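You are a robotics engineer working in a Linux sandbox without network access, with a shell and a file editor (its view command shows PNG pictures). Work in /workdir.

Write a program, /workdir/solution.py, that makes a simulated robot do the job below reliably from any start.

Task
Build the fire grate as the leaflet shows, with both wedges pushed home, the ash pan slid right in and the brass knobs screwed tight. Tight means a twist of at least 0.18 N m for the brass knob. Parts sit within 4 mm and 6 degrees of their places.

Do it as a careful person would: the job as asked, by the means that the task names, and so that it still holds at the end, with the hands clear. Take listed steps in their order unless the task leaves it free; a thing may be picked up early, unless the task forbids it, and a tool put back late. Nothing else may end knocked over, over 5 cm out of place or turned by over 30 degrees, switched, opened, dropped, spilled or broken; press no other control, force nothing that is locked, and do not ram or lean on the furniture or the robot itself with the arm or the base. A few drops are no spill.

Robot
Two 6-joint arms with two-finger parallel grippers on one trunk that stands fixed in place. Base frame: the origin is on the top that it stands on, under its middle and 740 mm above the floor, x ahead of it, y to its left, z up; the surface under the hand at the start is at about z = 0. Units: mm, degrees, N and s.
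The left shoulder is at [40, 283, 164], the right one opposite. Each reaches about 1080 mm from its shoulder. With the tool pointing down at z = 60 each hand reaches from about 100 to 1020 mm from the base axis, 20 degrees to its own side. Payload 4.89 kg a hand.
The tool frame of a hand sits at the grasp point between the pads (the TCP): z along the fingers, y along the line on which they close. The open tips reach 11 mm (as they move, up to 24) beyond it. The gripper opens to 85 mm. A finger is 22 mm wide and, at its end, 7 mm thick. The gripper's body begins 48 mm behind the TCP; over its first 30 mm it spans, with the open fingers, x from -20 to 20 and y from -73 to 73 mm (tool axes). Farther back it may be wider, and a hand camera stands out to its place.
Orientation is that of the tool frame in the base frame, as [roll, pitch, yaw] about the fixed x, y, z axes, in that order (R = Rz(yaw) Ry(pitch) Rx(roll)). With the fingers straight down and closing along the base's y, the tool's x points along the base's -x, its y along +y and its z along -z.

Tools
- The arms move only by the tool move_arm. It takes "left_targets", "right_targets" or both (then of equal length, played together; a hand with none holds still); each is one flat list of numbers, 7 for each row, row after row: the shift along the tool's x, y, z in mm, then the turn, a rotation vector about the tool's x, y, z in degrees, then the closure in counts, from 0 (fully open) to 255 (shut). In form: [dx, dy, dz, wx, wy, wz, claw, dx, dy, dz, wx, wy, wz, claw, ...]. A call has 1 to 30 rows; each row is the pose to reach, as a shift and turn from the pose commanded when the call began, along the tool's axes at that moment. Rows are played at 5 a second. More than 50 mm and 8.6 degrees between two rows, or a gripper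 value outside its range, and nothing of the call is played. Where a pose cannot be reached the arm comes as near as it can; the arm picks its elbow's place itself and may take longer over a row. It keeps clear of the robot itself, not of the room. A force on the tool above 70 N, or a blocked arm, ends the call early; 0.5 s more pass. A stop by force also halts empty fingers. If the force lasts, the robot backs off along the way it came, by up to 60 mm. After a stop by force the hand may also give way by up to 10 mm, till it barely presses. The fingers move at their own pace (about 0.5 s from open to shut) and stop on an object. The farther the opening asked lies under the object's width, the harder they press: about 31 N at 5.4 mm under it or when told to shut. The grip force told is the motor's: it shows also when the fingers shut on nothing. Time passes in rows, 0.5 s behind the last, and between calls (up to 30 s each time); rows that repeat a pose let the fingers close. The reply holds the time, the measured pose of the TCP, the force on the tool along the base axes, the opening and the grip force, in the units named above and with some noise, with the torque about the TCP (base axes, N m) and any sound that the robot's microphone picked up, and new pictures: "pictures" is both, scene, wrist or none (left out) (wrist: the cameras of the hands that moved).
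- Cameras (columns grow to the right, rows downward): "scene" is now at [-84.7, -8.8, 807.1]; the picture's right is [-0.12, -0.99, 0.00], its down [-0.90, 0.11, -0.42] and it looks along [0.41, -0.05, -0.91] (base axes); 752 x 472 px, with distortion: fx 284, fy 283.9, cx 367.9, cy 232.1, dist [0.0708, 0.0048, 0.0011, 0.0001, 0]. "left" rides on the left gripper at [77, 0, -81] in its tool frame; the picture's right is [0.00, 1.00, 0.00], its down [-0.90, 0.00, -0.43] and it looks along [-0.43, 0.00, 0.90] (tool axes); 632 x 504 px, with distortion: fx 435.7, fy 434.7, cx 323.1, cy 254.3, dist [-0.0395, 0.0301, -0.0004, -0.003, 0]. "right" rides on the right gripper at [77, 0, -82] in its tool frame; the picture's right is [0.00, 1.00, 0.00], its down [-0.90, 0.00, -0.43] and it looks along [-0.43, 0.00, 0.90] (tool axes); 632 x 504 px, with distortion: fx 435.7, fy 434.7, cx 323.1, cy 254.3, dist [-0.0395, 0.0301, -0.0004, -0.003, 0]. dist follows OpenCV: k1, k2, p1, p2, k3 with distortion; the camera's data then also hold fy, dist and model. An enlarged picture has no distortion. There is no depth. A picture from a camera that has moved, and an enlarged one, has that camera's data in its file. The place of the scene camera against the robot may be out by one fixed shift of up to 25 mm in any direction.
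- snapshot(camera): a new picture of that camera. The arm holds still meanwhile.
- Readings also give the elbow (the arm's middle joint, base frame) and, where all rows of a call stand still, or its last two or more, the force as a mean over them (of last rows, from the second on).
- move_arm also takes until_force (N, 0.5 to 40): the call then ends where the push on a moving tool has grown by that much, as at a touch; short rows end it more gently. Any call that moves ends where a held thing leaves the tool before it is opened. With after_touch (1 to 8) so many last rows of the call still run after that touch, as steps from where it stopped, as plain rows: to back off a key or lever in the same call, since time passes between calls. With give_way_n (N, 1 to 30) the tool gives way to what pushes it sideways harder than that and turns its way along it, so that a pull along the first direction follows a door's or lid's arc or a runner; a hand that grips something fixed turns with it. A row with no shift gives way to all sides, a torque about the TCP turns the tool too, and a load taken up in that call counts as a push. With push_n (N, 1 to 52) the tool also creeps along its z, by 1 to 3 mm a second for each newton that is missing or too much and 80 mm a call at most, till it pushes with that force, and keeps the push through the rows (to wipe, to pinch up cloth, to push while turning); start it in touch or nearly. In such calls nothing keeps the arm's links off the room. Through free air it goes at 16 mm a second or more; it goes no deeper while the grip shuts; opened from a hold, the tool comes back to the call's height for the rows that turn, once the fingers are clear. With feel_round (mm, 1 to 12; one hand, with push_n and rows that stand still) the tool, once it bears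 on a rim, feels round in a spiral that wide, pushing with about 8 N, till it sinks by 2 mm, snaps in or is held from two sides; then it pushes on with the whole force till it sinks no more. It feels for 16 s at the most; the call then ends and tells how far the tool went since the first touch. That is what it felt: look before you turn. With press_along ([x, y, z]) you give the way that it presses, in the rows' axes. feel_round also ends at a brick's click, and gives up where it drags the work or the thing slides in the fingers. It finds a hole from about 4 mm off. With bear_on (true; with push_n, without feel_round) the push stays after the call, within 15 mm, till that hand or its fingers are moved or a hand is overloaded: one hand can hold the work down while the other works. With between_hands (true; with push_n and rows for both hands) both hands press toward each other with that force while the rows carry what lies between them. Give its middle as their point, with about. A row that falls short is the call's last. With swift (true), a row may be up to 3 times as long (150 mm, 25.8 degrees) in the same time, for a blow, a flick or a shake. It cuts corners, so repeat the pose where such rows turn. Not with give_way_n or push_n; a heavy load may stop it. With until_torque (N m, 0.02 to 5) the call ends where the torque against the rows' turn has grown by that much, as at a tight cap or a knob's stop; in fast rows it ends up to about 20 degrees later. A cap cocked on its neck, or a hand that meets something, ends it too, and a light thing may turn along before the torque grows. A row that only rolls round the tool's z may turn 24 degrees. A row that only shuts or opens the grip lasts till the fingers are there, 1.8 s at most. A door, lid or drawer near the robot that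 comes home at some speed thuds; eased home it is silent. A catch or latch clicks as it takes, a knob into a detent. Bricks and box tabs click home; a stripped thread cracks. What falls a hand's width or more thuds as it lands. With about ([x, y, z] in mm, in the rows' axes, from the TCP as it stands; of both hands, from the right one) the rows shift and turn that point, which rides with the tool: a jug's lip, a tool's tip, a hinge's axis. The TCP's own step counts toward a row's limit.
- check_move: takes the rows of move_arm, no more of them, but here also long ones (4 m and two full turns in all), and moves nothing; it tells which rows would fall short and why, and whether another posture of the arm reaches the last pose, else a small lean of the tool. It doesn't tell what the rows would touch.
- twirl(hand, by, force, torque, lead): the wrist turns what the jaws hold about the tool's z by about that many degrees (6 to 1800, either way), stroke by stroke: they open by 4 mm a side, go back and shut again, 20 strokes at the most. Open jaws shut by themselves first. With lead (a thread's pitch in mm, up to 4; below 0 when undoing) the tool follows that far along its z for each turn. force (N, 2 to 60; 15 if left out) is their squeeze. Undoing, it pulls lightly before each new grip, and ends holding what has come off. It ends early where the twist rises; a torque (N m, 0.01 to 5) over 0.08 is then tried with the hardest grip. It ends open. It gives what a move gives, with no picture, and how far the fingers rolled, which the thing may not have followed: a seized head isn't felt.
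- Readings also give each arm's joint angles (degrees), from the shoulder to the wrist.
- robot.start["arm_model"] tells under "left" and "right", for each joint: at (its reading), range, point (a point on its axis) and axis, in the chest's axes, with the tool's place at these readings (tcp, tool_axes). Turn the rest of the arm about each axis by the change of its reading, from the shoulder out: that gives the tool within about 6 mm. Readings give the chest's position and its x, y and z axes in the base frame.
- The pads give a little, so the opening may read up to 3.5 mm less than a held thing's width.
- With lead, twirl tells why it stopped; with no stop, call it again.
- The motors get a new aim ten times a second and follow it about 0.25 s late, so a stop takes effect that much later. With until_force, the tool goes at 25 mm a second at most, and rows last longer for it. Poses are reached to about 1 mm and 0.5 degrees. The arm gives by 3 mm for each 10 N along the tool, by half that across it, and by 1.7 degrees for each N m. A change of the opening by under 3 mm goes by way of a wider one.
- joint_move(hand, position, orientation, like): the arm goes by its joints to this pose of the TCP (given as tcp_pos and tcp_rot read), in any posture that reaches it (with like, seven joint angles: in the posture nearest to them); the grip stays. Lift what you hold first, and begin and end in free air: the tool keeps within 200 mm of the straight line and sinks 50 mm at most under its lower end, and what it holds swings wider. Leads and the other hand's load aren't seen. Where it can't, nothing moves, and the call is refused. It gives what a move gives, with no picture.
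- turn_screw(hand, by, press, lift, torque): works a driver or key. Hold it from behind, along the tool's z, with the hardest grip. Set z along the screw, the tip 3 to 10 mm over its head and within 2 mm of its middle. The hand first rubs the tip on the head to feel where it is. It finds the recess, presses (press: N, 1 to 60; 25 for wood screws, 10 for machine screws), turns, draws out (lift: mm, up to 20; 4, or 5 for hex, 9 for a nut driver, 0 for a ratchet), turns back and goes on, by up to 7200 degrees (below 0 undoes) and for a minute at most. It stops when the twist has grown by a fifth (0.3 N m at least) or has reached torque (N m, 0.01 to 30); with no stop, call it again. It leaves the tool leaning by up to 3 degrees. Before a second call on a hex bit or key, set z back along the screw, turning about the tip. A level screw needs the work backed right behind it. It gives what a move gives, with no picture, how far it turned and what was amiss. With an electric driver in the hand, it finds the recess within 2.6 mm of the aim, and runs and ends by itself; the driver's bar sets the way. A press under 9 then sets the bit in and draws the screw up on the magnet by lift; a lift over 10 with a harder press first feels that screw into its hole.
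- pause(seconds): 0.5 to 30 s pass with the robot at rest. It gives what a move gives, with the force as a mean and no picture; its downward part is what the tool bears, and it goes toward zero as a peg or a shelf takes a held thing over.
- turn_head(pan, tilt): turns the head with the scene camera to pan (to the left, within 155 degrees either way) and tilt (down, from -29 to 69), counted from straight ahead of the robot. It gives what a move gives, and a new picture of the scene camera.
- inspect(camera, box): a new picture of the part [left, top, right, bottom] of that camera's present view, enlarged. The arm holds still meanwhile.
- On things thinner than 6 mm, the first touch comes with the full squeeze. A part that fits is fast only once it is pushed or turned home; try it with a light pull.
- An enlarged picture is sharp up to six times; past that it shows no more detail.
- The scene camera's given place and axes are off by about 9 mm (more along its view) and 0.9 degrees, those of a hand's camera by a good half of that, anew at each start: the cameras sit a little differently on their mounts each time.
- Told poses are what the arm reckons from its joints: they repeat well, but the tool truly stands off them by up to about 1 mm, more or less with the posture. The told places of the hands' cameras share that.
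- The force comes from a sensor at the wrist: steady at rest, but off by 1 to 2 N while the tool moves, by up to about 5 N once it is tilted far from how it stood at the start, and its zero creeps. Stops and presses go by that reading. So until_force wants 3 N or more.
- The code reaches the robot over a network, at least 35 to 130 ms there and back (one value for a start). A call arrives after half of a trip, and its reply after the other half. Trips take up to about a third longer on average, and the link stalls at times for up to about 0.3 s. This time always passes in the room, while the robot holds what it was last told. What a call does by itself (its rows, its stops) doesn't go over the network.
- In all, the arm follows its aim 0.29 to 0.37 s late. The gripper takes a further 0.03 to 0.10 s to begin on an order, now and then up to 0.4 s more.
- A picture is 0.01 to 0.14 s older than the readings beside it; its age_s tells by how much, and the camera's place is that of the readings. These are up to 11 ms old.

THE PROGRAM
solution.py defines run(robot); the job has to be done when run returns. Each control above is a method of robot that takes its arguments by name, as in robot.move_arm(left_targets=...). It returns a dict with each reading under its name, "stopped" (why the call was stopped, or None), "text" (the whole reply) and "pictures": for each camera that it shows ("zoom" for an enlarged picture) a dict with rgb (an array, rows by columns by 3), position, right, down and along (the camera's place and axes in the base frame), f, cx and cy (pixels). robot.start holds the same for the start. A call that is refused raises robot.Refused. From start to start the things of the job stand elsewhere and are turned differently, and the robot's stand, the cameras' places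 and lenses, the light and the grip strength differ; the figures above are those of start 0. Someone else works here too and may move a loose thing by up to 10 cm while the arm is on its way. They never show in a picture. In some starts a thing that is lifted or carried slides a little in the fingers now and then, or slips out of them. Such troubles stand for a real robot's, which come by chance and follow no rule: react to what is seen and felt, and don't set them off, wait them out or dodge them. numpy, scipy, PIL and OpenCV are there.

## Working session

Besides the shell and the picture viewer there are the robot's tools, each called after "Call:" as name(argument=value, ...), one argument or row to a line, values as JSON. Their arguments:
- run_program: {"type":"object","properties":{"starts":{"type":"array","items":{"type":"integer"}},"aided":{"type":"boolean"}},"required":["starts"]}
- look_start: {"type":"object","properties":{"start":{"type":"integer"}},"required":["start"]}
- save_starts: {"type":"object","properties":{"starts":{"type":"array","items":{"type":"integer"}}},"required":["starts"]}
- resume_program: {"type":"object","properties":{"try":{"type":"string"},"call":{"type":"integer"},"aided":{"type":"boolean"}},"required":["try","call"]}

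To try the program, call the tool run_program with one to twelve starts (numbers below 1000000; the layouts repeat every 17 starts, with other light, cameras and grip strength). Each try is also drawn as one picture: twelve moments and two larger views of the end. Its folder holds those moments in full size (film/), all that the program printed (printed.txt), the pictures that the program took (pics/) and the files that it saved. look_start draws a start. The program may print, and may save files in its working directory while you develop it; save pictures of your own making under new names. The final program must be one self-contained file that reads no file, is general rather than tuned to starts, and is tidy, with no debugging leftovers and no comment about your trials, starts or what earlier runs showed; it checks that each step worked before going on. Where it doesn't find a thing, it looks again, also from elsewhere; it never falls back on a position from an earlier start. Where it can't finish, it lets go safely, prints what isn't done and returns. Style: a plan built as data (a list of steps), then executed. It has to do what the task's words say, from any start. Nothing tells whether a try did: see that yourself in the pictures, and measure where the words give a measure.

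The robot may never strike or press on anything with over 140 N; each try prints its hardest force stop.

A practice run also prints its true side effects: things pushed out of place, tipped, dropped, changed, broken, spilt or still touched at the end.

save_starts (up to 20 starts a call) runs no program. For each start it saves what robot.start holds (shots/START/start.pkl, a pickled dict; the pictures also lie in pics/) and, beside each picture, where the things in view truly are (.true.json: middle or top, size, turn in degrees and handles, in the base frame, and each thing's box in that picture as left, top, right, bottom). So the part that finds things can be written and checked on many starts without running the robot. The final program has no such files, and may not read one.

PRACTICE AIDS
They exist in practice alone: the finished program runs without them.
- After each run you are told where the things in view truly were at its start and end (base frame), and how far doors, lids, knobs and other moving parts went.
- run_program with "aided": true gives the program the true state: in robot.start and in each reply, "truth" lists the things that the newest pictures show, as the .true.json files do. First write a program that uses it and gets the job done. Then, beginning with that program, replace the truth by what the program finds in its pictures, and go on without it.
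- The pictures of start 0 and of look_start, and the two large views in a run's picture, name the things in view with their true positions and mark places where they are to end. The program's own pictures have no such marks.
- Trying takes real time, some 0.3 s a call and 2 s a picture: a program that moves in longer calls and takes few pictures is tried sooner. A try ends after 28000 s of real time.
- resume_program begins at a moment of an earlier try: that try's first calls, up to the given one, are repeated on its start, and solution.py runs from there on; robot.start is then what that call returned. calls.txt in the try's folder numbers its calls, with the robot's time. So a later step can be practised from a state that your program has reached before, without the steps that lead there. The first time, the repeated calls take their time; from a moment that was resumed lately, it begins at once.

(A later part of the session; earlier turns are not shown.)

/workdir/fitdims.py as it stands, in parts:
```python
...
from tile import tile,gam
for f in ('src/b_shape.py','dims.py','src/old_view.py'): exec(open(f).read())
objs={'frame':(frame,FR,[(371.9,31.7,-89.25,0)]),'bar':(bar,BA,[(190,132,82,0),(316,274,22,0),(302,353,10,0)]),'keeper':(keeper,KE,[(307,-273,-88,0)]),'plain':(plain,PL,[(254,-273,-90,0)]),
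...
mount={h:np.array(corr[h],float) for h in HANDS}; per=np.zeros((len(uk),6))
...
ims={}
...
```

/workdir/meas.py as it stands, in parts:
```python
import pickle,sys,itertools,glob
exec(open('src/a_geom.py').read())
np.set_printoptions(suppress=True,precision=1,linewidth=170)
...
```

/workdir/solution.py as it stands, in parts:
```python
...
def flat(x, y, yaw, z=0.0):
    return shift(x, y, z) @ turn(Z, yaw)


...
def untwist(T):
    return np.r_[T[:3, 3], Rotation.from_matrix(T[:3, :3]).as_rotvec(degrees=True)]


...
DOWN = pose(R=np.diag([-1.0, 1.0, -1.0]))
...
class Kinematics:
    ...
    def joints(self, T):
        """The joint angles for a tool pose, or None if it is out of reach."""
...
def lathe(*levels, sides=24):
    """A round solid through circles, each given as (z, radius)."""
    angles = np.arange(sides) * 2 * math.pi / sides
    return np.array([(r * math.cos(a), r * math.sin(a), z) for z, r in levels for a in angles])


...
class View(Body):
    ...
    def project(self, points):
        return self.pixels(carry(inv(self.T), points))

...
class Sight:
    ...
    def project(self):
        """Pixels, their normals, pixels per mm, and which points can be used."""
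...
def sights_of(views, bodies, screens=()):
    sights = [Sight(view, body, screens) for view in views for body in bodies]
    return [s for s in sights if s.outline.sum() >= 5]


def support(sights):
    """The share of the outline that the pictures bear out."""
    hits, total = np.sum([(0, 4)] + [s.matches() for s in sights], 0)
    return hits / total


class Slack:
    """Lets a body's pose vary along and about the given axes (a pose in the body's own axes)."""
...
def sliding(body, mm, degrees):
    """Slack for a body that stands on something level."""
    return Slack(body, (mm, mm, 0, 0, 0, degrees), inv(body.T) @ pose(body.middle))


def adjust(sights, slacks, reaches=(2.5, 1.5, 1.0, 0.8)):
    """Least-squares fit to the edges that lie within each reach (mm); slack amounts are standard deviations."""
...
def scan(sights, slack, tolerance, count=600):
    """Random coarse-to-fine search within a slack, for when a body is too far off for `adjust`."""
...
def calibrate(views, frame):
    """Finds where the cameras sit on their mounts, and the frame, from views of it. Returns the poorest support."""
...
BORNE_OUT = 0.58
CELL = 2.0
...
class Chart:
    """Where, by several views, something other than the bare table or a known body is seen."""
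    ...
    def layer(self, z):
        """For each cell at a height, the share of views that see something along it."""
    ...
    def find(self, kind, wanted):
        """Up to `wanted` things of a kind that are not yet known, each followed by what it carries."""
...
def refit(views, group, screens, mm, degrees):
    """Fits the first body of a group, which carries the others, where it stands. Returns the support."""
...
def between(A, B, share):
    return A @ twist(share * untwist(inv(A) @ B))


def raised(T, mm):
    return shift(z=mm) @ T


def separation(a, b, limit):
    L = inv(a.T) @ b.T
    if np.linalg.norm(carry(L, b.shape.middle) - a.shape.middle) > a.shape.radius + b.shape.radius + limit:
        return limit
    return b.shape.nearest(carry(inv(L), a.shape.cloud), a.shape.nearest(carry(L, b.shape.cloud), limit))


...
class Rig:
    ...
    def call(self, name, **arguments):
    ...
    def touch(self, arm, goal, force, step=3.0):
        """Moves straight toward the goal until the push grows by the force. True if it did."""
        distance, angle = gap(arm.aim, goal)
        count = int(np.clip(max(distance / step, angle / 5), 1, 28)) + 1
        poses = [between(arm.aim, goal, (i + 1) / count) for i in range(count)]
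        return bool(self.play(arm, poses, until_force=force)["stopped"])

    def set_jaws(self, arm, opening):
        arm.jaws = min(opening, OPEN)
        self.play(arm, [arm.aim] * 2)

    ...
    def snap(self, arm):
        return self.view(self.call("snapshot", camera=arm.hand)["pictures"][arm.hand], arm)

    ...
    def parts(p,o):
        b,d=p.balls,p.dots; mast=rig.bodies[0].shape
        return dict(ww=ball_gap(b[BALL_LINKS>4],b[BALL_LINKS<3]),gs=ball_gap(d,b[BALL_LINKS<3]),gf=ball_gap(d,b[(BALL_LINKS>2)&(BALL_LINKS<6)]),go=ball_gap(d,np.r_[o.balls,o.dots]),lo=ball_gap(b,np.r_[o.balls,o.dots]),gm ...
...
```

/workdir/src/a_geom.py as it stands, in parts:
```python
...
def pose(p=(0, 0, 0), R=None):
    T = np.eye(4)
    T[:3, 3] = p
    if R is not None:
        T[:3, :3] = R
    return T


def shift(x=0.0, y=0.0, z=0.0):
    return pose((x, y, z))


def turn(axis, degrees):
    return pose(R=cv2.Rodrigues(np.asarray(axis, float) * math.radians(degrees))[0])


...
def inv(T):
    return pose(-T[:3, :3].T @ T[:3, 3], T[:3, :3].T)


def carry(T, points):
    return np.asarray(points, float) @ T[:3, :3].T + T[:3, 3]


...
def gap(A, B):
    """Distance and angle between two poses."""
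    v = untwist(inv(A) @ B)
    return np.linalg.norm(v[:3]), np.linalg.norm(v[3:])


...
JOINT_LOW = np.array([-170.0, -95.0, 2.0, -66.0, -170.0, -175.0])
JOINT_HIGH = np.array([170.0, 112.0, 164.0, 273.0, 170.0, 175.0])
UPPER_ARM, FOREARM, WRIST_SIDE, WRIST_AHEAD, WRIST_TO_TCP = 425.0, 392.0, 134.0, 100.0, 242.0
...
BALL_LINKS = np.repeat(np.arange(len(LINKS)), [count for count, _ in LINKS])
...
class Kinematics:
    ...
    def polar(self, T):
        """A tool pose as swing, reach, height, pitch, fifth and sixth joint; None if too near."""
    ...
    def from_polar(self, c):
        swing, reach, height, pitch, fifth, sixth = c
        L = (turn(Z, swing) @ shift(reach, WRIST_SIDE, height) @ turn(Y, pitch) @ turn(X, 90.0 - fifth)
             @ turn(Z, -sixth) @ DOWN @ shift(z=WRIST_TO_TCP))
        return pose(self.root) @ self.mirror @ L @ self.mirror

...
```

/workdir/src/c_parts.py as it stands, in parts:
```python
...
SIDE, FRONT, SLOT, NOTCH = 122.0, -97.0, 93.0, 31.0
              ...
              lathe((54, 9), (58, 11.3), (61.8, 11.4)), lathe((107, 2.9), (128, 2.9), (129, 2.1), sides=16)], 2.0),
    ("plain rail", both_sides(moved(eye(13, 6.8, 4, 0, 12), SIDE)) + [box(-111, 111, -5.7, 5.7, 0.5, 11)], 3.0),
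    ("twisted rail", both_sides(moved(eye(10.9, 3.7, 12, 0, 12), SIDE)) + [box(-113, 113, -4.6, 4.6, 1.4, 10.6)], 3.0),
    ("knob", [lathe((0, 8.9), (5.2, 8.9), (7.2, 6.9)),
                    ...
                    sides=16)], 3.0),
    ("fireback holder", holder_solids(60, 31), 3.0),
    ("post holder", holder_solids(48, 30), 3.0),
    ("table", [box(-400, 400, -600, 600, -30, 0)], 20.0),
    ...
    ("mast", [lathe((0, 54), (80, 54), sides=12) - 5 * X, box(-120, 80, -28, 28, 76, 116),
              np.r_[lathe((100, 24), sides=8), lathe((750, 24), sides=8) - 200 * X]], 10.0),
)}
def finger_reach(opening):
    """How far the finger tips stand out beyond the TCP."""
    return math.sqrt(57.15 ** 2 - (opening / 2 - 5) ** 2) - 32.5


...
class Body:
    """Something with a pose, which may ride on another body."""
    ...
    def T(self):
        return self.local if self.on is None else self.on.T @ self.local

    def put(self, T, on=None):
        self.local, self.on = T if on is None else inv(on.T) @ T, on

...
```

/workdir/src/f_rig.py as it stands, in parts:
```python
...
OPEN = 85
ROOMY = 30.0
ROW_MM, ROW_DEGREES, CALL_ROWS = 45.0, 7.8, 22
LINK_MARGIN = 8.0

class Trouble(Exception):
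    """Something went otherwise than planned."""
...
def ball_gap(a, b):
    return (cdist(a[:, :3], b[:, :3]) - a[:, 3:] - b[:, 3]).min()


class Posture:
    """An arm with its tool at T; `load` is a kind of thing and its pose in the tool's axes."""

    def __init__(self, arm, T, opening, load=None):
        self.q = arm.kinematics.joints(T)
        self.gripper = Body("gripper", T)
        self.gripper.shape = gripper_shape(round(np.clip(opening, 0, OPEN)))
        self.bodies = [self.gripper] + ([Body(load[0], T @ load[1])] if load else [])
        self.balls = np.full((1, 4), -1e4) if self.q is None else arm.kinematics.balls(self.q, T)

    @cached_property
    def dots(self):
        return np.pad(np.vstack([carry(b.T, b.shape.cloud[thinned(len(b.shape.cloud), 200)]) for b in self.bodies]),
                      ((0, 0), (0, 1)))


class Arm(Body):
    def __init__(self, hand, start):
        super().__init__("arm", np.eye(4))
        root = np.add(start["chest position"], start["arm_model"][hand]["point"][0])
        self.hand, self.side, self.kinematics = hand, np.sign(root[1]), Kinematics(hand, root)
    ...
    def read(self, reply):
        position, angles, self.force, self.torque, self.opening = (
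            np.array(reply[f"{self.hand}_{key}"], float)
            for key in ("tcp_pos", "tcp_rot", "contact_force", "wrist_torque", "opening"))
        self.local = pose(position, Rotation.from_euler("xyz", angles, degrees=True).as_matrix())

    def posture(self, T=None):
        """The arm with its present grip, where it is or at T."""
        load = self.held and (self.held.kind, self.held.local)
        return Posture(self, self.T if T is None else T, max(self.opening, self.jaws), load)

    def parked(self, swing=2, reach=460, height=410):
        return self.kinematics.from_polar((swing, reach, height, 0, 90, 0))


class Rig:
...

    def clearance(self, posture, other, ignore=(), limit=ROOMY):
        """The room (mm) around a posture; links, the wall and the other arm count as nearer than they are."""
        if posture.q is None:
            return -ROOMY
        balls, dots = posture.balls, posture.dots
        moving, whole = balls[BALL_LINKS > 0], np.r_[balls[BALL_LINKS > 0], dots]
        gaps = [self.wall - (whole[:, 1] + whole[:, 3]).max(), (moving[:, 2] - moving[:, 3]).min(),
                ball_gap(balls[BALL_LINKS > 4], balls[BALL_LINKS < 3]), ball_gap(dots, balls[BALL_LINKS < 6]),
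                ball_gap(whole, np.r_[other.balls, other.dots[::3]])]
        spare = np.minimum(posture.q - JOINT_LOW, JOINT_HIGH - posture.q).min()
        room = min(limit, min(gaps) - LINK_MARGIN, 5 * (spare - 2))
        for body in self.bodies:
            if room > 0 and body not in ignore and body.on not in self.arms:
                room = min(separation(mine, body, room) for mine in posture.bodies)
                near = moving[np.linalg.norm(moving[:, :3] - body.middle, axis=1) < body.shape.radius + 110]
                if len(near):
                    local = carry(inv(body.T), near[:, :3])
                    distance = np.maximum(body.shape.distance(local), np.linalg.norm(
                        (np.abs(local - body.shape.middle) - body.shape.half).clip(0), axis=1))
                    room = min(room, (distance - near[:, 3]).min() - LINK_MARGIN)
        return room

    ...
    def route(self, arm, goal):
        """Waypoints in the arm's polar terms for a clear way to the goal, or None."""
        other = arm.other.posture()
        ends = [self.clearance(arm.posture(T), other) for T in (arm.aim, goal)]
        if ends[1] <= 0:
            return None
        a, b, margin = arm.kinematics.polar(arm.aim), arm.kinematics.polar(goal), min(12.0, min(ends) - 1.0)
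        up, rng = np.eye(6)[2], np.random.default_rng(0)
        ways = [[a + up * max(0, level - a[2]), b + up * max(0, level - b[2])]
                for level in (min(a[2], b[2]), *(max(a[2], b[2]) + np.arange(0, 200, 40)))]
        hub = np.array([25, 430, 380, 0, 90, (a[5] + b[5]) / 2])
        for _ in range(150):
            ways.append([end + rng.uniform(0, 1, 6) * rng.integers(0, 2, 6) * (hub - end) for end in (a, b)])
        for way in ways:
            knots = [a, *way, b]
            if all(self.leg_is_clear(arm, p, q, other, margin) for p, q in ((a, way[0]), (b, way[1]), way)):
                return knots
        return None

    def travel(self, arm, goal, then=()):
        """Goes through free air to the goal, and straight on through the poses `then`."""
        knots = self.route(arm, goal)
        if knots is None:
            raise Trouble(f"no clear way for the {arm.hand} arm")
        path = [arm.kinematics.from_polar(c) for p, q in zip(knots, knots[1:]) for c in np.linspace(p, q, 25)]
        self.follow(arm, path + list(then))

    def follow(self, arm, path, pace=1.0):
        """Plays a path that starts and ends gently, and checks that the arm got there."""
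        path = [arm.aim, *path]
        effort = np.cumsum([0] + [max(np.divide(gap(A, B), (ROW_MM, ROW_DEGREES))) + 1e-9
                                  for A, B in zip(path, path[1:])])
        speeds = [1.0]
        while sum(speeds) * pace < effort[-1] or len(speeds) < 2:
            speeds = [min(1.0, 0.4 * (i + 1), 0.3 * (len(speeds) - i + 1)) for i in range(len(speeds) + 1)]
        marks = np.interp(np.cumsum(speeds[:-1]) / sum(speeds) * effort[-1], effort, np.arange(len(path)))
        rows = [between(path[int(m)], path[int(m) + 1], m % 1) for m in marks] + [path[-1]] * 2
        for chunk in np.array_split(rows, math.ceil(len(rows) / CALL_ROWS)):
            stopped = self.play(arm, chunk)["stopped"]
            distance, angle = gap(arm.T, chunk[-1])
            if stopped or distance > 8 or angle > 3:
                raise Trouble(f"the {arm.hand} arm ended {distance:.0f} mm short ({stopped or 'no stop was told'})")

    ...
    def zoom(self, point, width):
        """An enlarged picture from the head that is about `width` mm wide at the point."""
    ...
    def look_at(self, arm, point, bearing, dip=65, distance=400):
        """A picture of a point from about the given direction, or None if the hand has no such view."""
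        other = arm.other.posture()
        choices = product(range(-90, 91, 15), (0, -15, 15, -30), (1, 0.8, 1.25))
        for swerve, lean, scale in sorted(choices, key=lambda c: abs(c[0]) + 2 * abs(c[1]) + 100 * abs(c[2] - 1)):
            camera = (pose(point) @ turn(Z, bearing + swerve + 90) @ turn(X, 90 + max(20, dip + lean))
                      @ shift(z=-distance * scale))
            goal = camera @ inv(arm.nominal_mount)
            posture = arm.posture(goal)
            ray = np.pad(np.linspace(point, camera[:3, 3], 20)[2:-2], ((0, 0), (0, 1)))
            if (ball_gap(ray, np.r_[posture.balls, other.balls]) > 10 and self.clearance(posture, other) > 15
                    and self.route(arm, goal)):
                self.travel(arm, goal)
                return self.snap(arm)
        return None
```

```bash
cd /workdir && python3 - <<'EOF'
s=open('src/a_geom.py').read()
s=s.replace("112.0, 164.0, 273.0","112.0, 159.0, 273.0")
open('src/a_geom.py','w').write(s)
s=open('src/c_parts.py').read()
s=s.replace("lathe((750, 24), sides=8) - 200 * X]], 10.0)","lathe((750, 24), sides=8) - 200 * X]], 10.0)")
open('src/c_parts.py','w').write(s)
s=open('src/f_rig.py').read()
s=s.replace("LINK_MARGIN = 8.0","LINK_MARGIN, OWN_ARM_MARGIN, OTHER_ARM_MARGIN = 8.0, 32.0, 18.0")
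a=s.index("    def clearance("); b=s.index("        for body in self.bodies:\n            if room > 0")
s=s[:a]+'''    def clearance(self, posture, other, ignore=(), limit=ROOMY):
        """The room in mm around a posture, less the margins; `other` holds the balls of the other arm."""
        if posture.q is None:
            return -ROOMY
        balls, dots, whole = posture.balls, posture.dots, posture.whole
        moving = balls[BALL_LINKS > 0]
        room = min(limit, 5 * (np.minimum(posture.q - JOINT_LOW, JOINT_HIGH - posture.q).min() - 2),
                   self.wall - (whole[:, 1] + whole[:, 3]).max() - LINK_MARGIN,
                   (moving[:, 2] - moving[:, 3]).min() - LINK_MARGIN,
                   ball_gap(dots, balls[BALL_LINKS < 6]) - LINK_MARGIN,
                   ball_gap(np.r_[dots, balls[BALL_LINKS > 4]], balls[BALL_LINKS < 3]) - OWN_ARM_MARGIN,
                   ball_gap(whole, other) - OTHER_ARM_MARGIN)
'''+s[b:]
s=s.replace('''                      ((0, 0), (0, 1)))

''','''                      ((0, 0), (0, 1)))

    @cached_property
    def whole(self):
        return np.r_[self.balls, self.dots]

''',1)
s=s.replace("other = arm.other.posture()\n","other = arm.other.posture().whole\n").replace("np.r_[posture.balls, other.balls]","np.r_[posture.balls, other]")
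s=s.replace('''    def parked(self, swing=2, reach=460, height=410):
        return self.kinematics.from_polar((swing, reach, height, 0, 90, 0))
''','''    @cached_property
    def stands(self):
        """Postures to wait in, the best first; the later ones swing the shoulder out of the way."""
        places = (2, 460, 410), (-25, 460, 410), (2, 330, 640), (30, 330, 640), (60, 330, 560), (-40, 260, 720)
        return [Posture(self, self.kinematics.from_polar((*place, 0, 90, 0)), OPEN) for place in places]
''')
s=s.replace('''    def follow(self''','''    def stand_clear_of(self, arm, postures):
        """A waiting posture for the arm that leaves room for these postures of the other one, or None."""
        base = arm.other.stands[0].balls[BALL_LINKS == 0]
        for stand in arm.stands:
            if (all(ball_gap(p.whole, stand.whole) > OTHER_ARM_MARGIN + 1 for p in postures)
                    and self.clearance(stand, base) > 10):
                return stand
        return None

    def park(self, arm, postures=()):
        stand = self.stand_clear_of(arm, postures) or arm.stands[0]
        goal = np.r_[arm.kinematics.polar(stand.gripper.T)[:5], np.clip(arm.kinematics.polar(arm.aim)[5], -120, 120)]
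        if gap(arm.T, stand.gripper.T)[0] > 10:
            self.travel(arm, arm.kinematics.from_polar(goal) if stand is arm.stands[0] else stand.gripper.T)

    def follow(self''')
open('src/f_rig.py','w').write(s)
EOF
cat > src/g_survey.py <<'EOF'


# ---------------------------------------------------------------------------
# Looking over the table
# ---------------------------------------------------------------------------

KIT = {"fireback holder": 1, "post holder": 1, "pan": 1, "keeper": 1, "plain rail": 1, "twisted rail": 1,
       "bar": 7, "knob": 2, "wedge": 2}
WALL_GAP = 8.0
# Spots on the hand's own half of the table (from the table's middle), each with the bearing to look along.
SURVEY_ROUNDS = ([(-200, 170, -160), (-130, 340, 135), (-30, 470, 90), (210, 340, 10)],
                 [(200, 480, 70), (30, 280, 0), (-150, 500, 120), (-280, 250, 170), (-200, 0, -130)])


class Bench(Rig):
    """The rig, and what it knows of the things on the table."""

    def __init__(self, robot):
        super().__init__(robot)
        self.table = Body("table", shift(350))
        self.leaflet = Body("leaflet", shift(550))
        self.frame = None

    def get_bearings(self):
        """Finds the table, the wall, the leaflet and the frame, and calibrates the cameras on the frame."""
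        for body in (self.leaflet, self.table):
            scan(sights_of([self.overview], [body], self.bodies), sliding(body, 200, 5), 9, 15000)
            self.bodies += [body] * (body is self.leaflet)
        self.place_wall(doubt=30)
        for arm in self.arms:
            self.park(arm)
        self.frame = self.find_frame()
        self.bodies.append(self.frame)
        for swerve in (0, 30):
            views = [self.zoom(self.frame.middle, 520)]
            for arm in self.arms:
                views += [self.look_at(arm, self.frame.middle, arm.side * (bearing + swerve), distance=340)
                          for bearing in (90, 0, -90, -180)]
                self.park(arm)
            if calibrate(list(filter(None, views)), self.frame) > 0.7:
                break
        else:
            raise Trouble("the cameras do not agree on the frame")
        views = [self.overview, *self.head_views()]
        for body in (self.leaflet, self.table):
            scan(sights_of(views, [body], self.bodies), sliding(body, 60, 3), 5, 2000)
            adjust(sights_of(views, [body], self.bodies), [sliding(body, 10, 2)], (6, 4, 3, 2))
            if support(sights_of(views, [body], self.bodies)) < 0.35:
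                raise Trouble(f"the {body.kind} was not found")
        self.place_wall(doubt=0)

    def place_wall(self, doubt):
        self.wall = carry(self.table.T, self.table.shape.half * Y)[1] + WALL_GAP - doubt

    def find_frame(self):
        middle = self.table.T[:3, 3]
        for arm in (None, *self.arms):
            view, trials = self.look_at(arm, middle, 0, distance=480) if arm else self.zoom(middle, 750), []
            for yaw in range(0, 360, 90) if view else ():
                frame = Body("frame", pose(middle) @ turn(Z, yaw))
                scan(sights_of([view], [frame]), sliding(frame, 200, 50), 10, 20000)
                level = frame.T
                adjust(sights_of([view], [frame]), [Slack(frame, (8, 8, 15, 1, 1, 3))], (8, 6, 4, 3, 2, 1.5))
                trials.append((support(sights_of([view], [frame])), yaw, level))
            print('   frame', [round(t[0], 2) for t in trials])  #DBG
            if arm:
                self.park(arm)
            if trials and max(trials)[0] > 0.7:
                return Body("frame", max(trials)[2])
        raise Trouble("the frame was not found")

    def head_views(self):
        return [self.zoom(carry(self.table.T, (x, y, 0)), 900) for x in (190, -170) for y in (-270, 270)]

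    def find_all(self, wanted, known):
        """Looks over the whole table, from more and more places, for things that are not among the known."""
        for arm in self.arms:
            self.park(arm)
        views, found = self.head_views(), []
        for spots in SURVEY_ROUNDS:
            for arm in self.arms:
                for x, y, bearing in spots:
                    views.append(self.look_at(arm, carry(self.table.T, (x, arm.side * y, 0)), arm.side * bearing))
                self.park(arm)
            chart = Chart(list(filter(None, views)), self.table, known)
            found = [body for kind, count in wanted.items() for body in chart.find(kind, count)]
            self.chart = chart  #DBG
            if all(sum(body.kind == kind for body in found) == count for kind, count in wanted.items()):
                break
        return found
EOF
cat > src/x6.py <<'EOF'


def run(robot):
    import pickle
    b=Bench(robot); b.get_bearings(); b.bodies+=b.find_all(KIT,b.bodies)
    pickle.dump(dict(bodies=[(x.kind,x.T) for x in b.bodies],table=b.table.T,wall=b.wall),open('layout.pkl','wb'))
    ch=b.chart; im=cv2.cvtColor(np.uint8(255*ch.layer(10)[120:-120,120:-120]),cv2.COLOR_GRAY2BGR)
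    for x in b.bodies:
        for p in carry(inv(ch.T)@x.T,x.shape.points)/CELL: im[int(np.clip(p[1]+.5,0,595)),int(np.clip(p[0]+.5,0,395))]=(0,0,255)
    cv2.imwrite('chart.png',im.transpose(1,0,2)[::-1,::-1]); print(len(b.bodies),round(b.wall))
EOF
cat src/[a-w]_*.py src/x6.py > solution.py; python3 -c "exec(open('solution.py').read())"
```

```text
(no output)
```

Call:
run_program(
  starts=[6],
  aided=true,
)

```text
start 6: the program ran to its end; ended at 89 s after 50 calls; force stops 0; side effects: none; picture: runs/008_start6/film.png
truly, at the start (base frame, mm): grate frame middle [300.0, 67.0, 44.0], turned -3.0 degrees; grate bar middle [286.0, 535.0, 20.0], turned 0.0 degrees; grate bar middle [227.0, 483.0, 20.0], turned 7.0 degrees; grate bar middle [244.0, 347.0, 20.0], turned -31.0 degrees; grate bar middle [350.0, 341.0, 20.0], turned -82.0 degrees; grate bar middle [87.0, 258.0, 20.0], turned 50.0 degrees; grate bar middle [291.0, 222.0, 20.0], turned -180.0 degrees; flat keeper middle [254.0, -205.0, 4.0], turned -83.0 degrees; bright wedge middle [346.0, -158.0, 9.0], turned 29.0 degrees; front post middle [395.0, -256.0, 69.0], turned -90.0 degrees; bright wedge middle [326.0, -324.0, 9.0], turned -38.0 degrees; front post middle [395.0, -314.0, 69.0], turned -90.0 degrees; plain rail middle [44.0, -279.0, 6.0], turned -172.0 degrees; twisted rail middle [91.0, 4.0, 6.0], turned 91.0 degrees; arched fireback middle [465.0, -210.0, 54.0], turned -90.0 degrees; ash pan middle [554.0, 443.0, 14.0], turned 114.0 degrees
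truly, at the end (base frame, mm): grate frame middle [300.0, 67.0, 44.0], turned -3.0 degrees; grate bar middle [286.0, 535.0, 20.0], turned 0.0 degrees; grate bar middle [227.0, 483.0, 20.0], turned 7.0 degrees; grate bar middle [244.0, 347.0, 20.0], turned -31.0 degrees; grate bar middle [350.0, 341.0, 20.0], turned -82.0 degrees; grate bar middle [87.0, 258.0, 20.0], turned 50.0 degrees; grate bar middle [291.0, 222.0, 20.0], turned -180.0 degrees; flat keeper middle [254.0, -205.0, 4.0], turned -83.0 degrees; bright wedge middle [346.0, -158.0, 9.0], turned 29.0 degrees; front post middle [395.0, -256.0, 69.0], turned -90.0 degrees; bright wedge middle [326.0, -324.0, 9.0], turned -38.0 degrees; front post middle [395.0, -314.0, 69.0], turned -90.0 degrees; plain rail middle [44.0, -279.0, 6.0], turned -172.0 degrees; twisted rail middle [91.0, 4.0, 6.0], turned 91.0 degrees; arched fireback middle [465.0, -210.0, 54.0], turned -90.0 degrees; ash pan middle [554.0, 443.0, 14.0], turned 114.0 degrees
   frame [np.float64(0.96), np.float64(0.3), np.float64(0.64), np.float64(0.39)]
   find fireback holder [(0.81, 0.48)] not (0.32, 0.45)
   find post holder [(0.89, 0.65)] not 0
   find pan [(0.85, 0.62)] not 0
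   find keeper [(0.89, 0.75)] not 0
   find plain rail [(0.95, 0.77)] not 0
   find twisted rail [(0.84, 0.75)] not 0
   find bar [(0.94, 0.88), (0.88, 0.86), (0.85, 0.86), (0.83, 0.86), (0.87, 0.78), (0.73, 0.74), (0.9, 0.7)] not 0
   find knob [(0.95, 0.92), (0.91, 0.85)] not 0
   find wedge [(0.89, 0.84), (0.87, 0.71)] not 0
23 698
```

```bash
cd /workdir && cat > src/h_plan.py <<'EOF'


# ---------------------------------------------------------------------------
# Choosing a hand and a grasp
# ---------------------------------------------------------------------------

# A place to pinch a part: the fingers close along the y of `at`, and their tips go `depth` beyond it.
Pinch = namedtuple("Pinch", "at width depth cost")
# The poses of a part on its way into place, the first of them in free air.
Way = namedtuple("Way", "poses cost")
# `take` and `hold` are the tool's pose in the part's axes before and after the fingers have closed.
Move = namedtuple("Move", "part arm take hold width opening lift way cost")


def pinches(width, depth, places, yaw=0):
    return [Pinch(flat(x, y, yaw, z), width, depth, cost) for x, y, z, cost in places]


def along(offsets, z, per_mm):
    return [(x, 0, z, per_mm * abs(x)) for x in sorted({s * x for x in offsets for s in (-1, 1)})]


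PINCHES = {
    "bar": (pinches(11.8, 6, along((0, 12, 23, 34, 45), 10, 0.03)) + pinches(11.8, 12, along((71,), 30, 0.07))
            + [p._replace(cost=p.cost + 1.5) for p in pinches(11.8, 1, along((0, 23), 10, 0.03))]),
    "keeper": pinches(22.6, 4, along((0, 15.5, 31, 46.5, 75, 100), 4, 0.08)),
    "wedge": pinches(13.4, 6, [(-2, 0, 9, 0)]),
    "fireback": pinches(3, 10, along((0, 20), 74, 0.08)),
    "pan": pinches(11, 10, [(0, -73.3, 14, 0)], 90),
    "post": [p for yaw in (0, 90) for p in pinches(11.6, 14, [(0, 0, 88, 0)], yaw)],
    "plain rail": pinches(11.4, 5, along((0, 15.5, 46.5, 77.5, 95), 6, 0.08)),
    "twisted rail": pinches(11, 6, along((0, 15, 35, 70, 95), 6, 0.08)),
    "knob": [p for yaw in range(0, 180, 30) for p in pinches(28, 12, [(0, 0, 20.4, 0)], yaw)],
}
PITCHES = sorted(range(-165, 181, 15), key=abs)
ROLLS = {"bar": (0, -10, 10, -20, 20)}
APPROACH = 75.0
STEADY = 5.0


def grasps(part):
    """The ways to take hold of a part as it lies, each as (cost, pinch, take, hold)."""
    found, up = [], part.T[2, :3]
    for pinch, pitch, roll in product(PINCHES[part.kind], PITCHES, ROLLS.get(part.kind, (0,))):
        square = pinch.at @ turn(Y, pitch)
        lean = math.degrees(math.acos(np.clip(square[:3, 2] @ up, -1, 1)))
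        if lean < 50 and abs(square[:3, 1] @ up) < 0.35:
            cost = pinch.cost + 0.05 * lean + 0.25 * abs(roll)
            corner = 11 * math.sin(math.radians(lean)) + (pinch.width / 2 + 11) * math.sin(math.radians(abs(roll)))
            depth = min(pinch.depth, ((part.T @ square)[2, 3] - 1.5 - corner) / math.cos(math.radians(lean)))
            for flip in (0, 180):
                tool = turn(Z, flip) @ DOWN @ shift(z=depth - finger_reach(pinch.width))
                found.append((cost + 0.3 * (pinch.depth - depth), pinch, square @ turn(X, roll) @ tool, square @ tool))
    return sorted(found, key=lambda grasp: grasp[0])


def lifting(tool, height):
    """Straight up for 30 mm, then back along the fingers."""
    return [raised(tool, 30), raised(tool, 30) @ shift(z=(height - 30) / tool[2, 2])]


def stepped(poses, step):
    """The poses, with others between them at about the given spacing."""
    shares = [np.arange(0, 1, step / (gap(A, B)[0] + 1)) for A, B in zip(poses, poses[1:])]
    return [between(A, B, share) for A, B, each in zip(poses, poses[1:], shares) for share in each] + [poses[-1]]


class Planner(Bench):
    def __init__(self, robot):
        super().__init__(robot)
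        self.failed = []

    def room_for(self, arm, postures, part):
        base, room = arm.other.stands[0].balls[BALL_LINKS == 0], 10.0
        for posture in postures:
            room = self.clearance(posture, base, [part], room) if room > 0 else room
        return room

    def weigh(self, part, arm, grasp, ways):
        """The best move with this hand and grasp, or None."""
        cost, pinch, take, hold = grasp
        tool, load = part.T @ take, (part.kind, inv(hold))
        if arm.kinematics.joints(tool) is None:
            return None
        for play in (22, 14, 9, 5):
            postures = [Posture(arm, tool @ shift(z=-back), pinch.width + play) for back in (0, 12, 25, 50, APPROACH)]
            room = self.room_for(arm, postures, part)
            if room > play / 4:
                break
        if room < 0.7:
            return None
        for lift in (60, 40):
            lifted = [Posture(arm, T, pinch.width, load) for T in lifting(tool, lift)]
            if self.room_for(arm, lifted[1:], part) > 4:
                break
        else:
            return None
        cost += 2 / room + 5 / play + 3 * sum(a is arm and sum(gap(T, tool)) < 25 for a, T in self.failed)
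        best = None
        for way in ways:
            tools = [P @ hold for P in way.poses]
            if best and best.cost < cost + way.cost + 0.5 or any(arm.kinematics.joints(T) is None for T in tools):
                continue
            placing = [Posture(arm, tools[-1], pinch.width + 6)]
            placing += [Posture(arm, T, pinch.width) for T in stepped(tools, 20)]
            placing.append(Posture(arm, tools[0], pinch.width, load))
            room = min(self.room_for(arm, placing, part), 8 * placing[0].gripper.lowest)
            stand = room > 0.7 and self.stand_clear_of(arm.other, postures + lifted + placing)
            if stand:
                stretch = sum(max(0, 50 - p.q[2]) for p in (postures[0], placing[0]))
                total = (cost + way.cost + 2 / room + 0.05 * stretch + 0.002 * abs(postures[0].q[5] - placing[0].q[5])
                         + 0.004 * (postures[0].q[0] + placing[0].q[0]) + (stand is not arm.other.stands[0]))
                if best is None or total < best.cost:
                    best = Move(part, arm, take, hold, pinch.width, pinch.width + play, lift, way, total)
        return best

    def choose(self, parts, ways, steady=True):
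        """The best move that brings one of the parts along one of the ways, or None."""
        best = None
        for part in parts:
            for grasp, arm in product(grasps(part), self.arms):
                if best and best.cost < grasp[0] + 1.5:
                    break
                move = self.weigh(part, arm, grasp, ways) if grasp[1].cost < STEADY or not steady else None
                if move and (best is None or move.cost < best.cost):
                    best = move
        return best

    def free_spots(self, part, shunned=()):
        """Ways to set a part down upright on the bare table, within easy reach."""
        others = [body for body in (*self.bodies, *shunned) if body is not part]
        spots = sorted(product(range(170, 640, 35), range(-490, 491, 35)),
                       key=lambda p: math.hypot(p[0] - 380, 0.6 * p[1]) + 0.3 * math.dist(p, part.middle[:2]))
        ways, taken = [], []
        for spot, yaw in product(spots, (0, 90, 45, 135)):
            trial = Body(part.kind, flat(*spot, yaw) @ shift(*-part.shape.middle[:2]))
            corners = carry(inv(self.table.T) @ trial.T, trial.shape.corners)
            if (len(taken) < 14 and all(math.dist(spot, other) > 90 or yaw != turned for other, turned in taken)
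                    and np.all(np.abs(corners[:, :2]) < self.table.shape.half[:2] - 40)
                    and all(separation(trial, other, 20) >= 20 for other in others)
                    and self.handy(trial, part)):
                taken.append((spot, yaw))
                for T in (trial.T, flat(*spot, yaw + 180) @ shift(*-part.shape.middle[:2])):
                    ways.append(Way([raised(T, 60), raised(T, 20), T], 0.1 * len(taken)))
        return ways

    def handy(self, trial, part):
        """Whether a hand could take the part by its best grasp, if it lay as `trial` does."""
        return any(self.room_for(arm, [Posture(arm, trial.T @ take, pinch.width + 14)], part) > 4
                   for _, pinch, take, _ in grasps(trial)[:2] for arm in self.arms)
EOF
python3 - <<'EOF'
s=open('/workdir/src/c_parts.py').read()
s+='''
    @property
    def lowest(self):
        return carry(self.T, self.shape.corners)[:, 2].min()
'''
open('/workdir/src/c_parts.py','w').write(s)
EOF
cat > src/i_job.py <<'EOF'


# ---------------------------------------------------------------------------
# Doing the job
# ---------------------------------------------------------------------------

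# For each kind of part: how far above its place it can first touch, and the turns that leave it the same.
ENTRY = {"bar": 9, "keeper": 29, "fireback": 42, "post": 55, "plain rail": 67, "twisted rail": 21, "knob": 10}
ALIKE = {"bar": 180, "keeper": 180, "post": 90, "plain rail": 180, "twisted rail": 180, "knob": 30}


class Job(Planner):
    def loose(self, kind=None):
        return [body for body in self.bodies
                if body.kind in PINCHES and body.on is None and kind in (None, body.kind)]

    # Taking hold

    def sighted(self, views, part):
        """Refits a loose part; False if it is no longer there."""
        before = part.local
        share = refit(views, [part], self.bodies, 8, 8)
        self.note('look', views, [part], round(share, 2), untwist(inv(before) @ part.local))  #DBG
        if share < BORNE_OUT:
            part.local = before
        return share >= BORNE_OUT

    def take(self, move):
        part, arm = move.part, move.arm
        tool = part.T @ move.take
        self.park(arm.other, [Posture(arm, T, OPEN) for T in (tool, tool @ shift(z=-APPROACH))]
                  + [Posture(arm, T, move.width, (part.kind, inv(move.hold)))
                     for T in (*lifting(tool, move.lift), *(P @ move.hold for P in move.way.poses))])
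        wide = Posture(arm, tool @ shift(z=-APPROACH), OPEN)
        arm.jaws = OPEN if self.room_for(arm, [wide], None) > 5 else move.opening
        self.travel(arm, tool @ shift(z=-APPROACH))
        if not self.sighted([self.snap(arm)], part):
            self.missing = part
            raise Trouble(f"the {part.kind} is not where it was")
        tool = part.T @ move.take
        self.failed.append((arm, tool))
        arm.jaws = move.opening
        self.follow(arm, [tool @ shift(z=-42)], pace=0.5)
        self.touch(arm, tool, 6, step=5)
        self.say(arm, 'down', untwist(inv(tool) @ arm.T))  #DBG
        self.missing = part
        if gap(arm.T, tool)[0] > 2.5:
            raise Trouble(f"the fingers met something on their way to the {part.kind}")
        self.set_jaws(arm, 0)
        if not -4 < arm.opening - move.width < 3 or arm.opening < 0.6:
            raise Trouble(f"the fingers closed to {arm.opening:.1f} mm on the {part.kind}")
        self.failed.pop()
        self.missing, arm.held = None, part
        x, _, z = (inv(arm.T) @ tool)[:3, 3]
        part.local, part.on = shift(x, 0, z) @ inv(move.hold), arm
        self.follow(arm, lifting(arm.aim, move.lift), pace=0.4)
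        self.say(arm, 'lifted')  #DBG

    def let_go(self, arm, on, rise=80):
        part = arm.held
        self.set_jaws(arm, float(arm.opening) + 7)
        part.put(part.T, on)
        arm.held = None
        self.follow(arm, [arm.aim @ shift(z=-rise)], pace=0.7)

    # Fitting parts to the frame

    def frame_slacks(self, views):
        return [sliding(self.frame, 3, 1.5)] + [Slack(view, (1.5, 1.5, 1, 0, 0, 0.1)) for view in views[1:]]

    def measure_grip(self, arm, target):
        """Measures the held part and the frame against each other."""
        part = arm.held
        views = [self.snap(arm), self.zoom(target, 400)]
        pads = inv(part.local) @ shift(z=finger_reach(arm.opening) - 6)
        before, F = part.local, self.frame.T  #DBG
        scan(sights_of(views, [self.frame], self.bodies), sliding(self.frame, 8, 3), 2)
        adjust(sights_of(views, [self.frame], self.bodies), self.frame_slacks(views))
        scan(sights_of(views, [part], self.bodies), Slack(part, (10, 0, 8, 0, 12, 0), pads), 2, 1500)
        sights = sights_of(views, [part], self.bodies)
        adjust(sights, [Slack(part, (2, 0.5, 2, 0.4, 3, 0.5), pads)])
        self.note('grip', views, [part, self.frame], round(support(sights), 2), untwist(inv(pads) @ inv(before) @ part.local @ pads), 'frame', untwist(inv(F) @ self.frame.T)[[0, 1, 5]], untwist(views[1].local)[:3])  #DBG

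    def ways_in(self, step):
        goal = self.frame.T @ step.goal
        if step.kind == "wedge":
            return [Way([goal @ shift(-36, 0, 25), goal @ shift(-36, 0, 1.8), goal @ shift(3)], 0)]
        if step.kind == "pan":
            return [self.pan_way(self.pan_tilt)]
        heights = ENTRY[step.kind] + 22, ENTRY[step.kind] + 5, 0
        return [Way([raised(goal @ turn(Z, yaw), height) for height in heights], 0)
                for yaw in range(0, 360, ALIKE.get(step.kind, 360))]

    def line_up(self, move, way):
        """Looks, and returns the tool's poses for the part's way, which is given in the frame's axes."""
        self.measure_grip(move.arm, carry(self.frame.T @ way[-1], move.part.shape.middle))
        return [self.frame.T @ P @ inv(move.part.local) for P in way]

    def lower(self, move, way, slack=2.0):
        arm = move.arm
        for attempt in range(4):
            above, entry, home = self.line_up(move, way)
            self.follow(arm, [raised(entry, 10), entry], pace=0.4)
            self.say(arm, 'entry', untwist(inv(entry) @ arm.T))  #DBG
            self.touch(arm, raised(home, -3), 7, step=4)
            self.say(arm, 'in', untwist(inv(home) @ arm.T))  #DBG
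            if arm.T[2, 3] - home[2, 3] > slack:
                self.play(arm, [arm.aim] * 3, push_n=10, feel_round=3, press_along=[float(v) for v in -arm.T[2, :3]])
                self.say(arm, 'felt', untwist(inv(home) @ arm.T))  #DBG
            if arm.T[2, 3] - home[2, 3] <= slack:
                return
            self.follow(arm, [raised(arm.aim, above[2, 3] - arm.aim[2, 3])], pace=0.4)
        raise Trouble(f"the {move.part.kind} does not go in")

    def set_in(self, move, way):
        self.lower(move, way)
        self.let_go(move.arm, self.frame)

    def drive_wedge(self, move, way):
        arm = move.arm
        above, entry, home = self.line_up(move, way)
        self.follow(arm, [raised(entry, 10), entry], pace=0.4)
        self.say(arm, 'entry', untwist(inv(entry) @ arm.T))  #DBG
        inward = (self.frame.T @ way[-1])[:3, 0]
        self.touch(arm, pose(18 * inward) @ entry, 5)
        self.say(arm, 'enter', untwist(inv(home) @ arm.T))  #DBG
        self.touch(arm, pose(-12 * inward) @ home, 8)
        self.say(arm, 'low', untwist(inv(home) @ arm.T))  #DBG
        self.touch(arm, pose(10 * inward) @ home, 6, step=2)
        self.say(arm, 'touch', untwist(inv(home) @ arm.T))  #DBG
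        T = arm.aim
        for k in range(1, 7):
            self.play(arm, [pose(k * inward) @ T] * 3)
            arm.aim = pose(k * inward) @ T
            self.say(arm, 'push', untwist(inv(home) @ arm.T))  #DBG
        if inward[1] < 0:
            self.play(arm, [arm.T] * 3)
            self.touch(arm, pose(-5 * inward) @ arm.aim, 6, step=1)
            self.say(arm, 'pull', untwist(inv(home) @ arm.T))  #DBG
            self.touch(arm, pose(10 * inward) @ home, 12, step=1)
            self.say(arm, 'again', untwist(inv(home) @ arm.T))  #DBG
        self.let_go(arm, self.frame)

    def pan_way(self, tilt):
        """The pan's way in, by its rear bottom edge; a tilt lifts the handle over what stands before the frame."""
        lean = 24 * math.sin(math.radians(tilt))
        stages = ((-88 - lean, 80, tilt), (-88 - lean, 26, tilt), (-56 - lean, 9, tilt), (-54, 3, tilt),
                  (-32, 2, min(tilt, 13)), (-10, 2, min(tilt, 3)), (25, 1, 0))
        return Way([self.frame.T @ shift(0, y, z) @ turn(X, -angle) @ shift(0, -60) for y, z, angle in stages], 0)

    def clear_lane(self):
        options = []
        for tilt in (0, 8, 16, 22, 28):
            lane = [Body("pan", T) for T in stepped(self.pan_way(tilt).poses, 15)]
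            inside = [body for body in self.bodies if self.frame not in (body, body.on) and body.kind != "pan"
                      and min(separation(pan, body, 6) for pan in lane) < (6 if body.kind in PINCHES else 3)]
            options.append((tilt / 8 + sum(3 if body in self.loose() else 100 for body in inside), tilt, inside, lane))
        _, self.pan_tilt, inside, lane = min(options, key=lambda option: option[0])
        for body in inside:
            if body in self.loose():
                self.shift_aside([body], lane)

    def slide_pan(self, move, way):
        arm = move.arm
        tools = self.line_up(move, way)
        self.follow(arm, tools[:1], pace=0.4)
        for tool in tools[1:]:
            if self.touch(arm, tool, 8, step=5):
                self.say(arm, 'pan stop', untwist(inv(tool) @ arm.T))  #DBG
        inward = self.frame.T[:3, 1]
        self.set_jaws(arm, 36)
        move.part.put(move.part.T, self.frame)
        arm.held = None
        self.follow(arm, [pose(-50 * inward + 2 * Z) @ arm.aim], pace=0.5)
        self.set_jaws(arm, 0)
        home = pose(inward * (12 - way[-1][1, 3] - 44.5) + 2 * Z) @ tools[-1]
        self.touch(arm, pose(6 * inward) @ home, 8, step=2)
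        self.say(arm, 'pan home', untwist(inv(home) @ arm.T))  #DBG
        move.part.local = shift(0, 12)
        self.follow(arm, [pose(-15 * inward) @ home, pose(-15 * inward) @ home @ shift(z=-130)])

    def screw_knob(self, move, way):
        arm = move.arm
        self.lower(move, way, slack=9.5)
        for _ in range(3):
            reply = self.call("twirl", hand=arm.hand, by=1800, force=20, torque=0.3, lead=1.0)
            self.say(arm, 'twirl', carry(inv(self.frame.T), move.part.T[:3, 3]))  #DBG
            if reply["stopped"]:
                break
        arm.aim = arm.T
        self.let_go(arm, self.frame)

    def shift_aside(self, parts, shunned=()):
        """Moves one of the parts to a free spot, where it is upright and easy to take."""
        for part in parts:
            move = self.choose([part], self.free_spots(part, shunned), steady=False)
            if move:
                self.tell(move)  #DBG
                self.take(move)
                above, near, down = (P @ inv(part.local) for P in move.way.poses)
                self.travel(move.arm, above, [near])
                self.touch(move.arm, raised(down, -3), 6)
                self.let_go(move.arm, None)
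                part.put(move.way.poses[-1])
                return
        raise Trouble(f"no hand can take the {parts[0].kind}")

    def check_seat(self, step, move):
        part = move.part
        self.set_jaws(move.arm, OPEN)
        views = [self.snap(move.arm), self.zoom(part.middle, 400)]
        adjust(sights_of(views, [self.frame], self.bodies), self.frame_slacks(views), (4, 2.5, 1.5, 1))
        sights = sights_of(views, [part], self.bodies)
        adjust(sights, [Slack(part, (2, 2, 2, 2, 2, 2), pose(part.shape.middle))], (4, 2.5, 1.5, 1))
        self.note('seat', views, [part, self.frame], round(support(sights), 2), untwist(inv(step.goal) @ part.local))  #DBG

    def perform(self, step):
        if step.kind == "pan":
            self.clear_lane()
        move = self.choose(self.loose(step.kind), self.ways_in(step))
        if move is None:
            self.shift_aside(self.loose(step.kind))
            move = self.choose(self.loose(step.kind), self.ways_in(step))
        self.tell(move)  #DBG
        way = [inv(self.frame.T) @ P for P in move.way.poses]
        self.take(move)
        self.travel(move.arm, move.way.poses[0] @ move.hold)
        step.method(self, move, way)
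        self.check_seat(step, move)

    def survey(self):
        self.get_bearings()
        self.bodies += self.find_all(KIT, self.bodies)
        for body in self.bodies:
            body.put(body.T)
        for part in self.loose("fireback"):
            if part.T[0, 1] < 0:
                part.put(part.T @ turn(Z, 180))


Step = namedtuple("Step", "name kind goal method")
PLAN = [
    *(Step(f"bar {notch + 4}", "bar", flat(NOTCH * notch, 0, 90, 43), Job.set_in) for notch in (-3, 3, -2, 2, -1, 1, 0)),
    Step("keeper", "keeper", shift(z=57.7), Job.set_in),
    Step("left wedge", "wedge", flat(-145, 0, 0, 65.8), Job.drive_wedge),
    Step("right wedge", "wedge", flat(145, 0, 180, 65.8), Job.drive_wedge),
    Step("fireback", "fireback", shift(0, SLOT, 40), Job.set_in),
    Step("ash pan", "pan", shift(0, 12), Job.slide_pan),
    Step("left post", "post", shift(-SIDE, FRONT, 2), Job.set_in),
    Step("right post", "post", shift(SIDE, FRONT, 2), Job.set_in),
    Step("plain rail", "plain rail", shift(0, FRONT, 64), Job.set_in),
    Step("twisted rail", "twisted rail", shift(0, FRONT, 110), Job.set_in),
    Step("left knob", "knob", shift(-SIDE, FRONT, 122), Job.screw_knob),
    Step("right knob", "knob", shift(SIDE, FRONT, 122), Job.screw_knob),
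]
EOF
cat > src/y_dev.py <<'EOF'


# ---- development harness ----
import pickle, time, os, traceback
np.set_printoptions(suppress=True, precision=1, linewidth=200)
class Counting:
    def __init__(s, robot, n): s.r, s.n, s.start, s.Refused, s.last = robot, n, robot.start, robot.Refused, {}
    def __getattr__(s, name):
        def f(**kw):
            s.n += 1
            r = getattr(s.r, name)(**kw)
            if 'left_tcp_pos' in r: s.last = r
            if name not in ('snapshot', 'inspect'):
                extra = [l[:230] for l in r['text'].split('\n') if not l.startswith(('left_', 'right_', 'time', 'chest', 'head', 'left joints', 'right joints', 'stops so'))]
                if extra: print('      [%d]' % s.n, *extra)
            return r
        return f
def _note(self, tag, views, bodies, *info):
    print('    ', tag, self.robot.n, *info); ims = []
    for v in views:
        im = np.zeros((504, 752, 3), np.uint8); im[:v.size[1], :v.size[0]] = (255 * (v.rgb[..., ::-1] / 255.) ** .7)
        for s in sights_of([v], bodies, self.bodies):
            uv, _, _, ok = s.project()
            for q, o in zip(uv[ok], s.outline[ok]): cv2.circle(im, tuple(int(round(a * 16)) for a in q), 13, ((0, 0, 255) if s.body is bodies[0] else (255, 128, 0)) if o else (0, 255, 0), -1, cv2.LINE_AA, 4)
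        ims.append(im[:, :v.size[0]])
    cv2.imwrite('o%04d_%s.jpg' % (self.robot.n, tag), np.hstack(ims))
def _say(self, arm, tag, *info): print('    ', tag, self.robot.n, *info, 'F', arm.force, 'M', (arm.torque * 100).round(), 'w', arm.opening)
def _tell(self, m): print('   move', m.part.kind, m.part.T[:3, 3].round(), m.arm.hand, 'at', m.hold[:3, 3], 'z', m.take[:3, 2], 'x', m.take[:3, 0], 'open', m.opening, 'cost %.1f' % m.cost)
Rig.note, Rig.say, Rig.tell = _note, _say, _tell
def checkpoint(job, i):
    B = job.bodies
    pickle.dump(dict(n=job.robot.n, step=i, start=job.start0, bodies=[(b.kind, b.local, b.on and B.index(b.on)) for b in B], table=job.table.T, wall=job.wall, head=job.head.T,
                     arms=[(a.mount.T, a.aim, a.jaws) for a in job.arms], last={k: v for k, v in job.robot.last.items() if k != 'pictures'}), open('ck%02d.pkl' % i, 'wb'))
    print('CHECKPOINT', i, PLAN[i].name if i < len(PLAN) else 'end', 'call', job.robot.n, 't', job.robot.last.get('time'), 'cpu', round(time.process_time()))
def restore(robot, path):
    c = pickle.load(open(path, 'rb')); robot = Counting(robot, c['n']); robot.start = c['start']; robot.last = c['last']
    job = Job(robot); job.start0 = c['start']
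    job.bodies = [Body(k, T) for k, T, _ in c['bodies']]
    for b, (_, _, on) in zip(job.bodies, c['bodies']):
        b.on = None if on is None else job.bodies[on]
        if b.kind in ('frame', 'leaflet'): setattr(job, b.kind, b)
    job.table.local, job.wall, job.head.local = c['table'], c['wall'], c['head']
    for a, (m, aim, jaws) in zip(job.arms, c['arms']): a.read(c['last']); a.mount.local, a.aim, a.jaws = m, aim, jaws
    return job, c['step']
def run(robot):
    if RESUME: job, first = restore(robot, RESUME)
    else:
        job, first = Job(Counting(robot, 0)), 0; job.start0 = dict(robot.start); job.survey()
    for i in range(first, min(LAST, len(PLAN))):
        checkpoint(job, i); job.perform(PLAN[i])
    checkpoint(job, min(LAST, len(PLAN)))
EOF
cat > mk.sh <<'EOF'
#!/bin/bash
# usage: mk.sh [checkpoint|-] [last step]
cd /workdir; R=None; [ -n "$1" ] && [ "$1" != - ] && R="'/workdir/$1'"
(cat src/[a-w]_*.py src/y_dev.py; echo "RESUME, LAST = $R, ${2:-99}") > solution.py; python3 -c "exec(open('solution.py').read())"
EOF
chmod +x mk.sh; mv src/old_view.py src/x_old_view.py; sed -i 's#src/old_view#src/x_old_view#' fitdims.py; ./mk.sh
```

```text
(no output)
```

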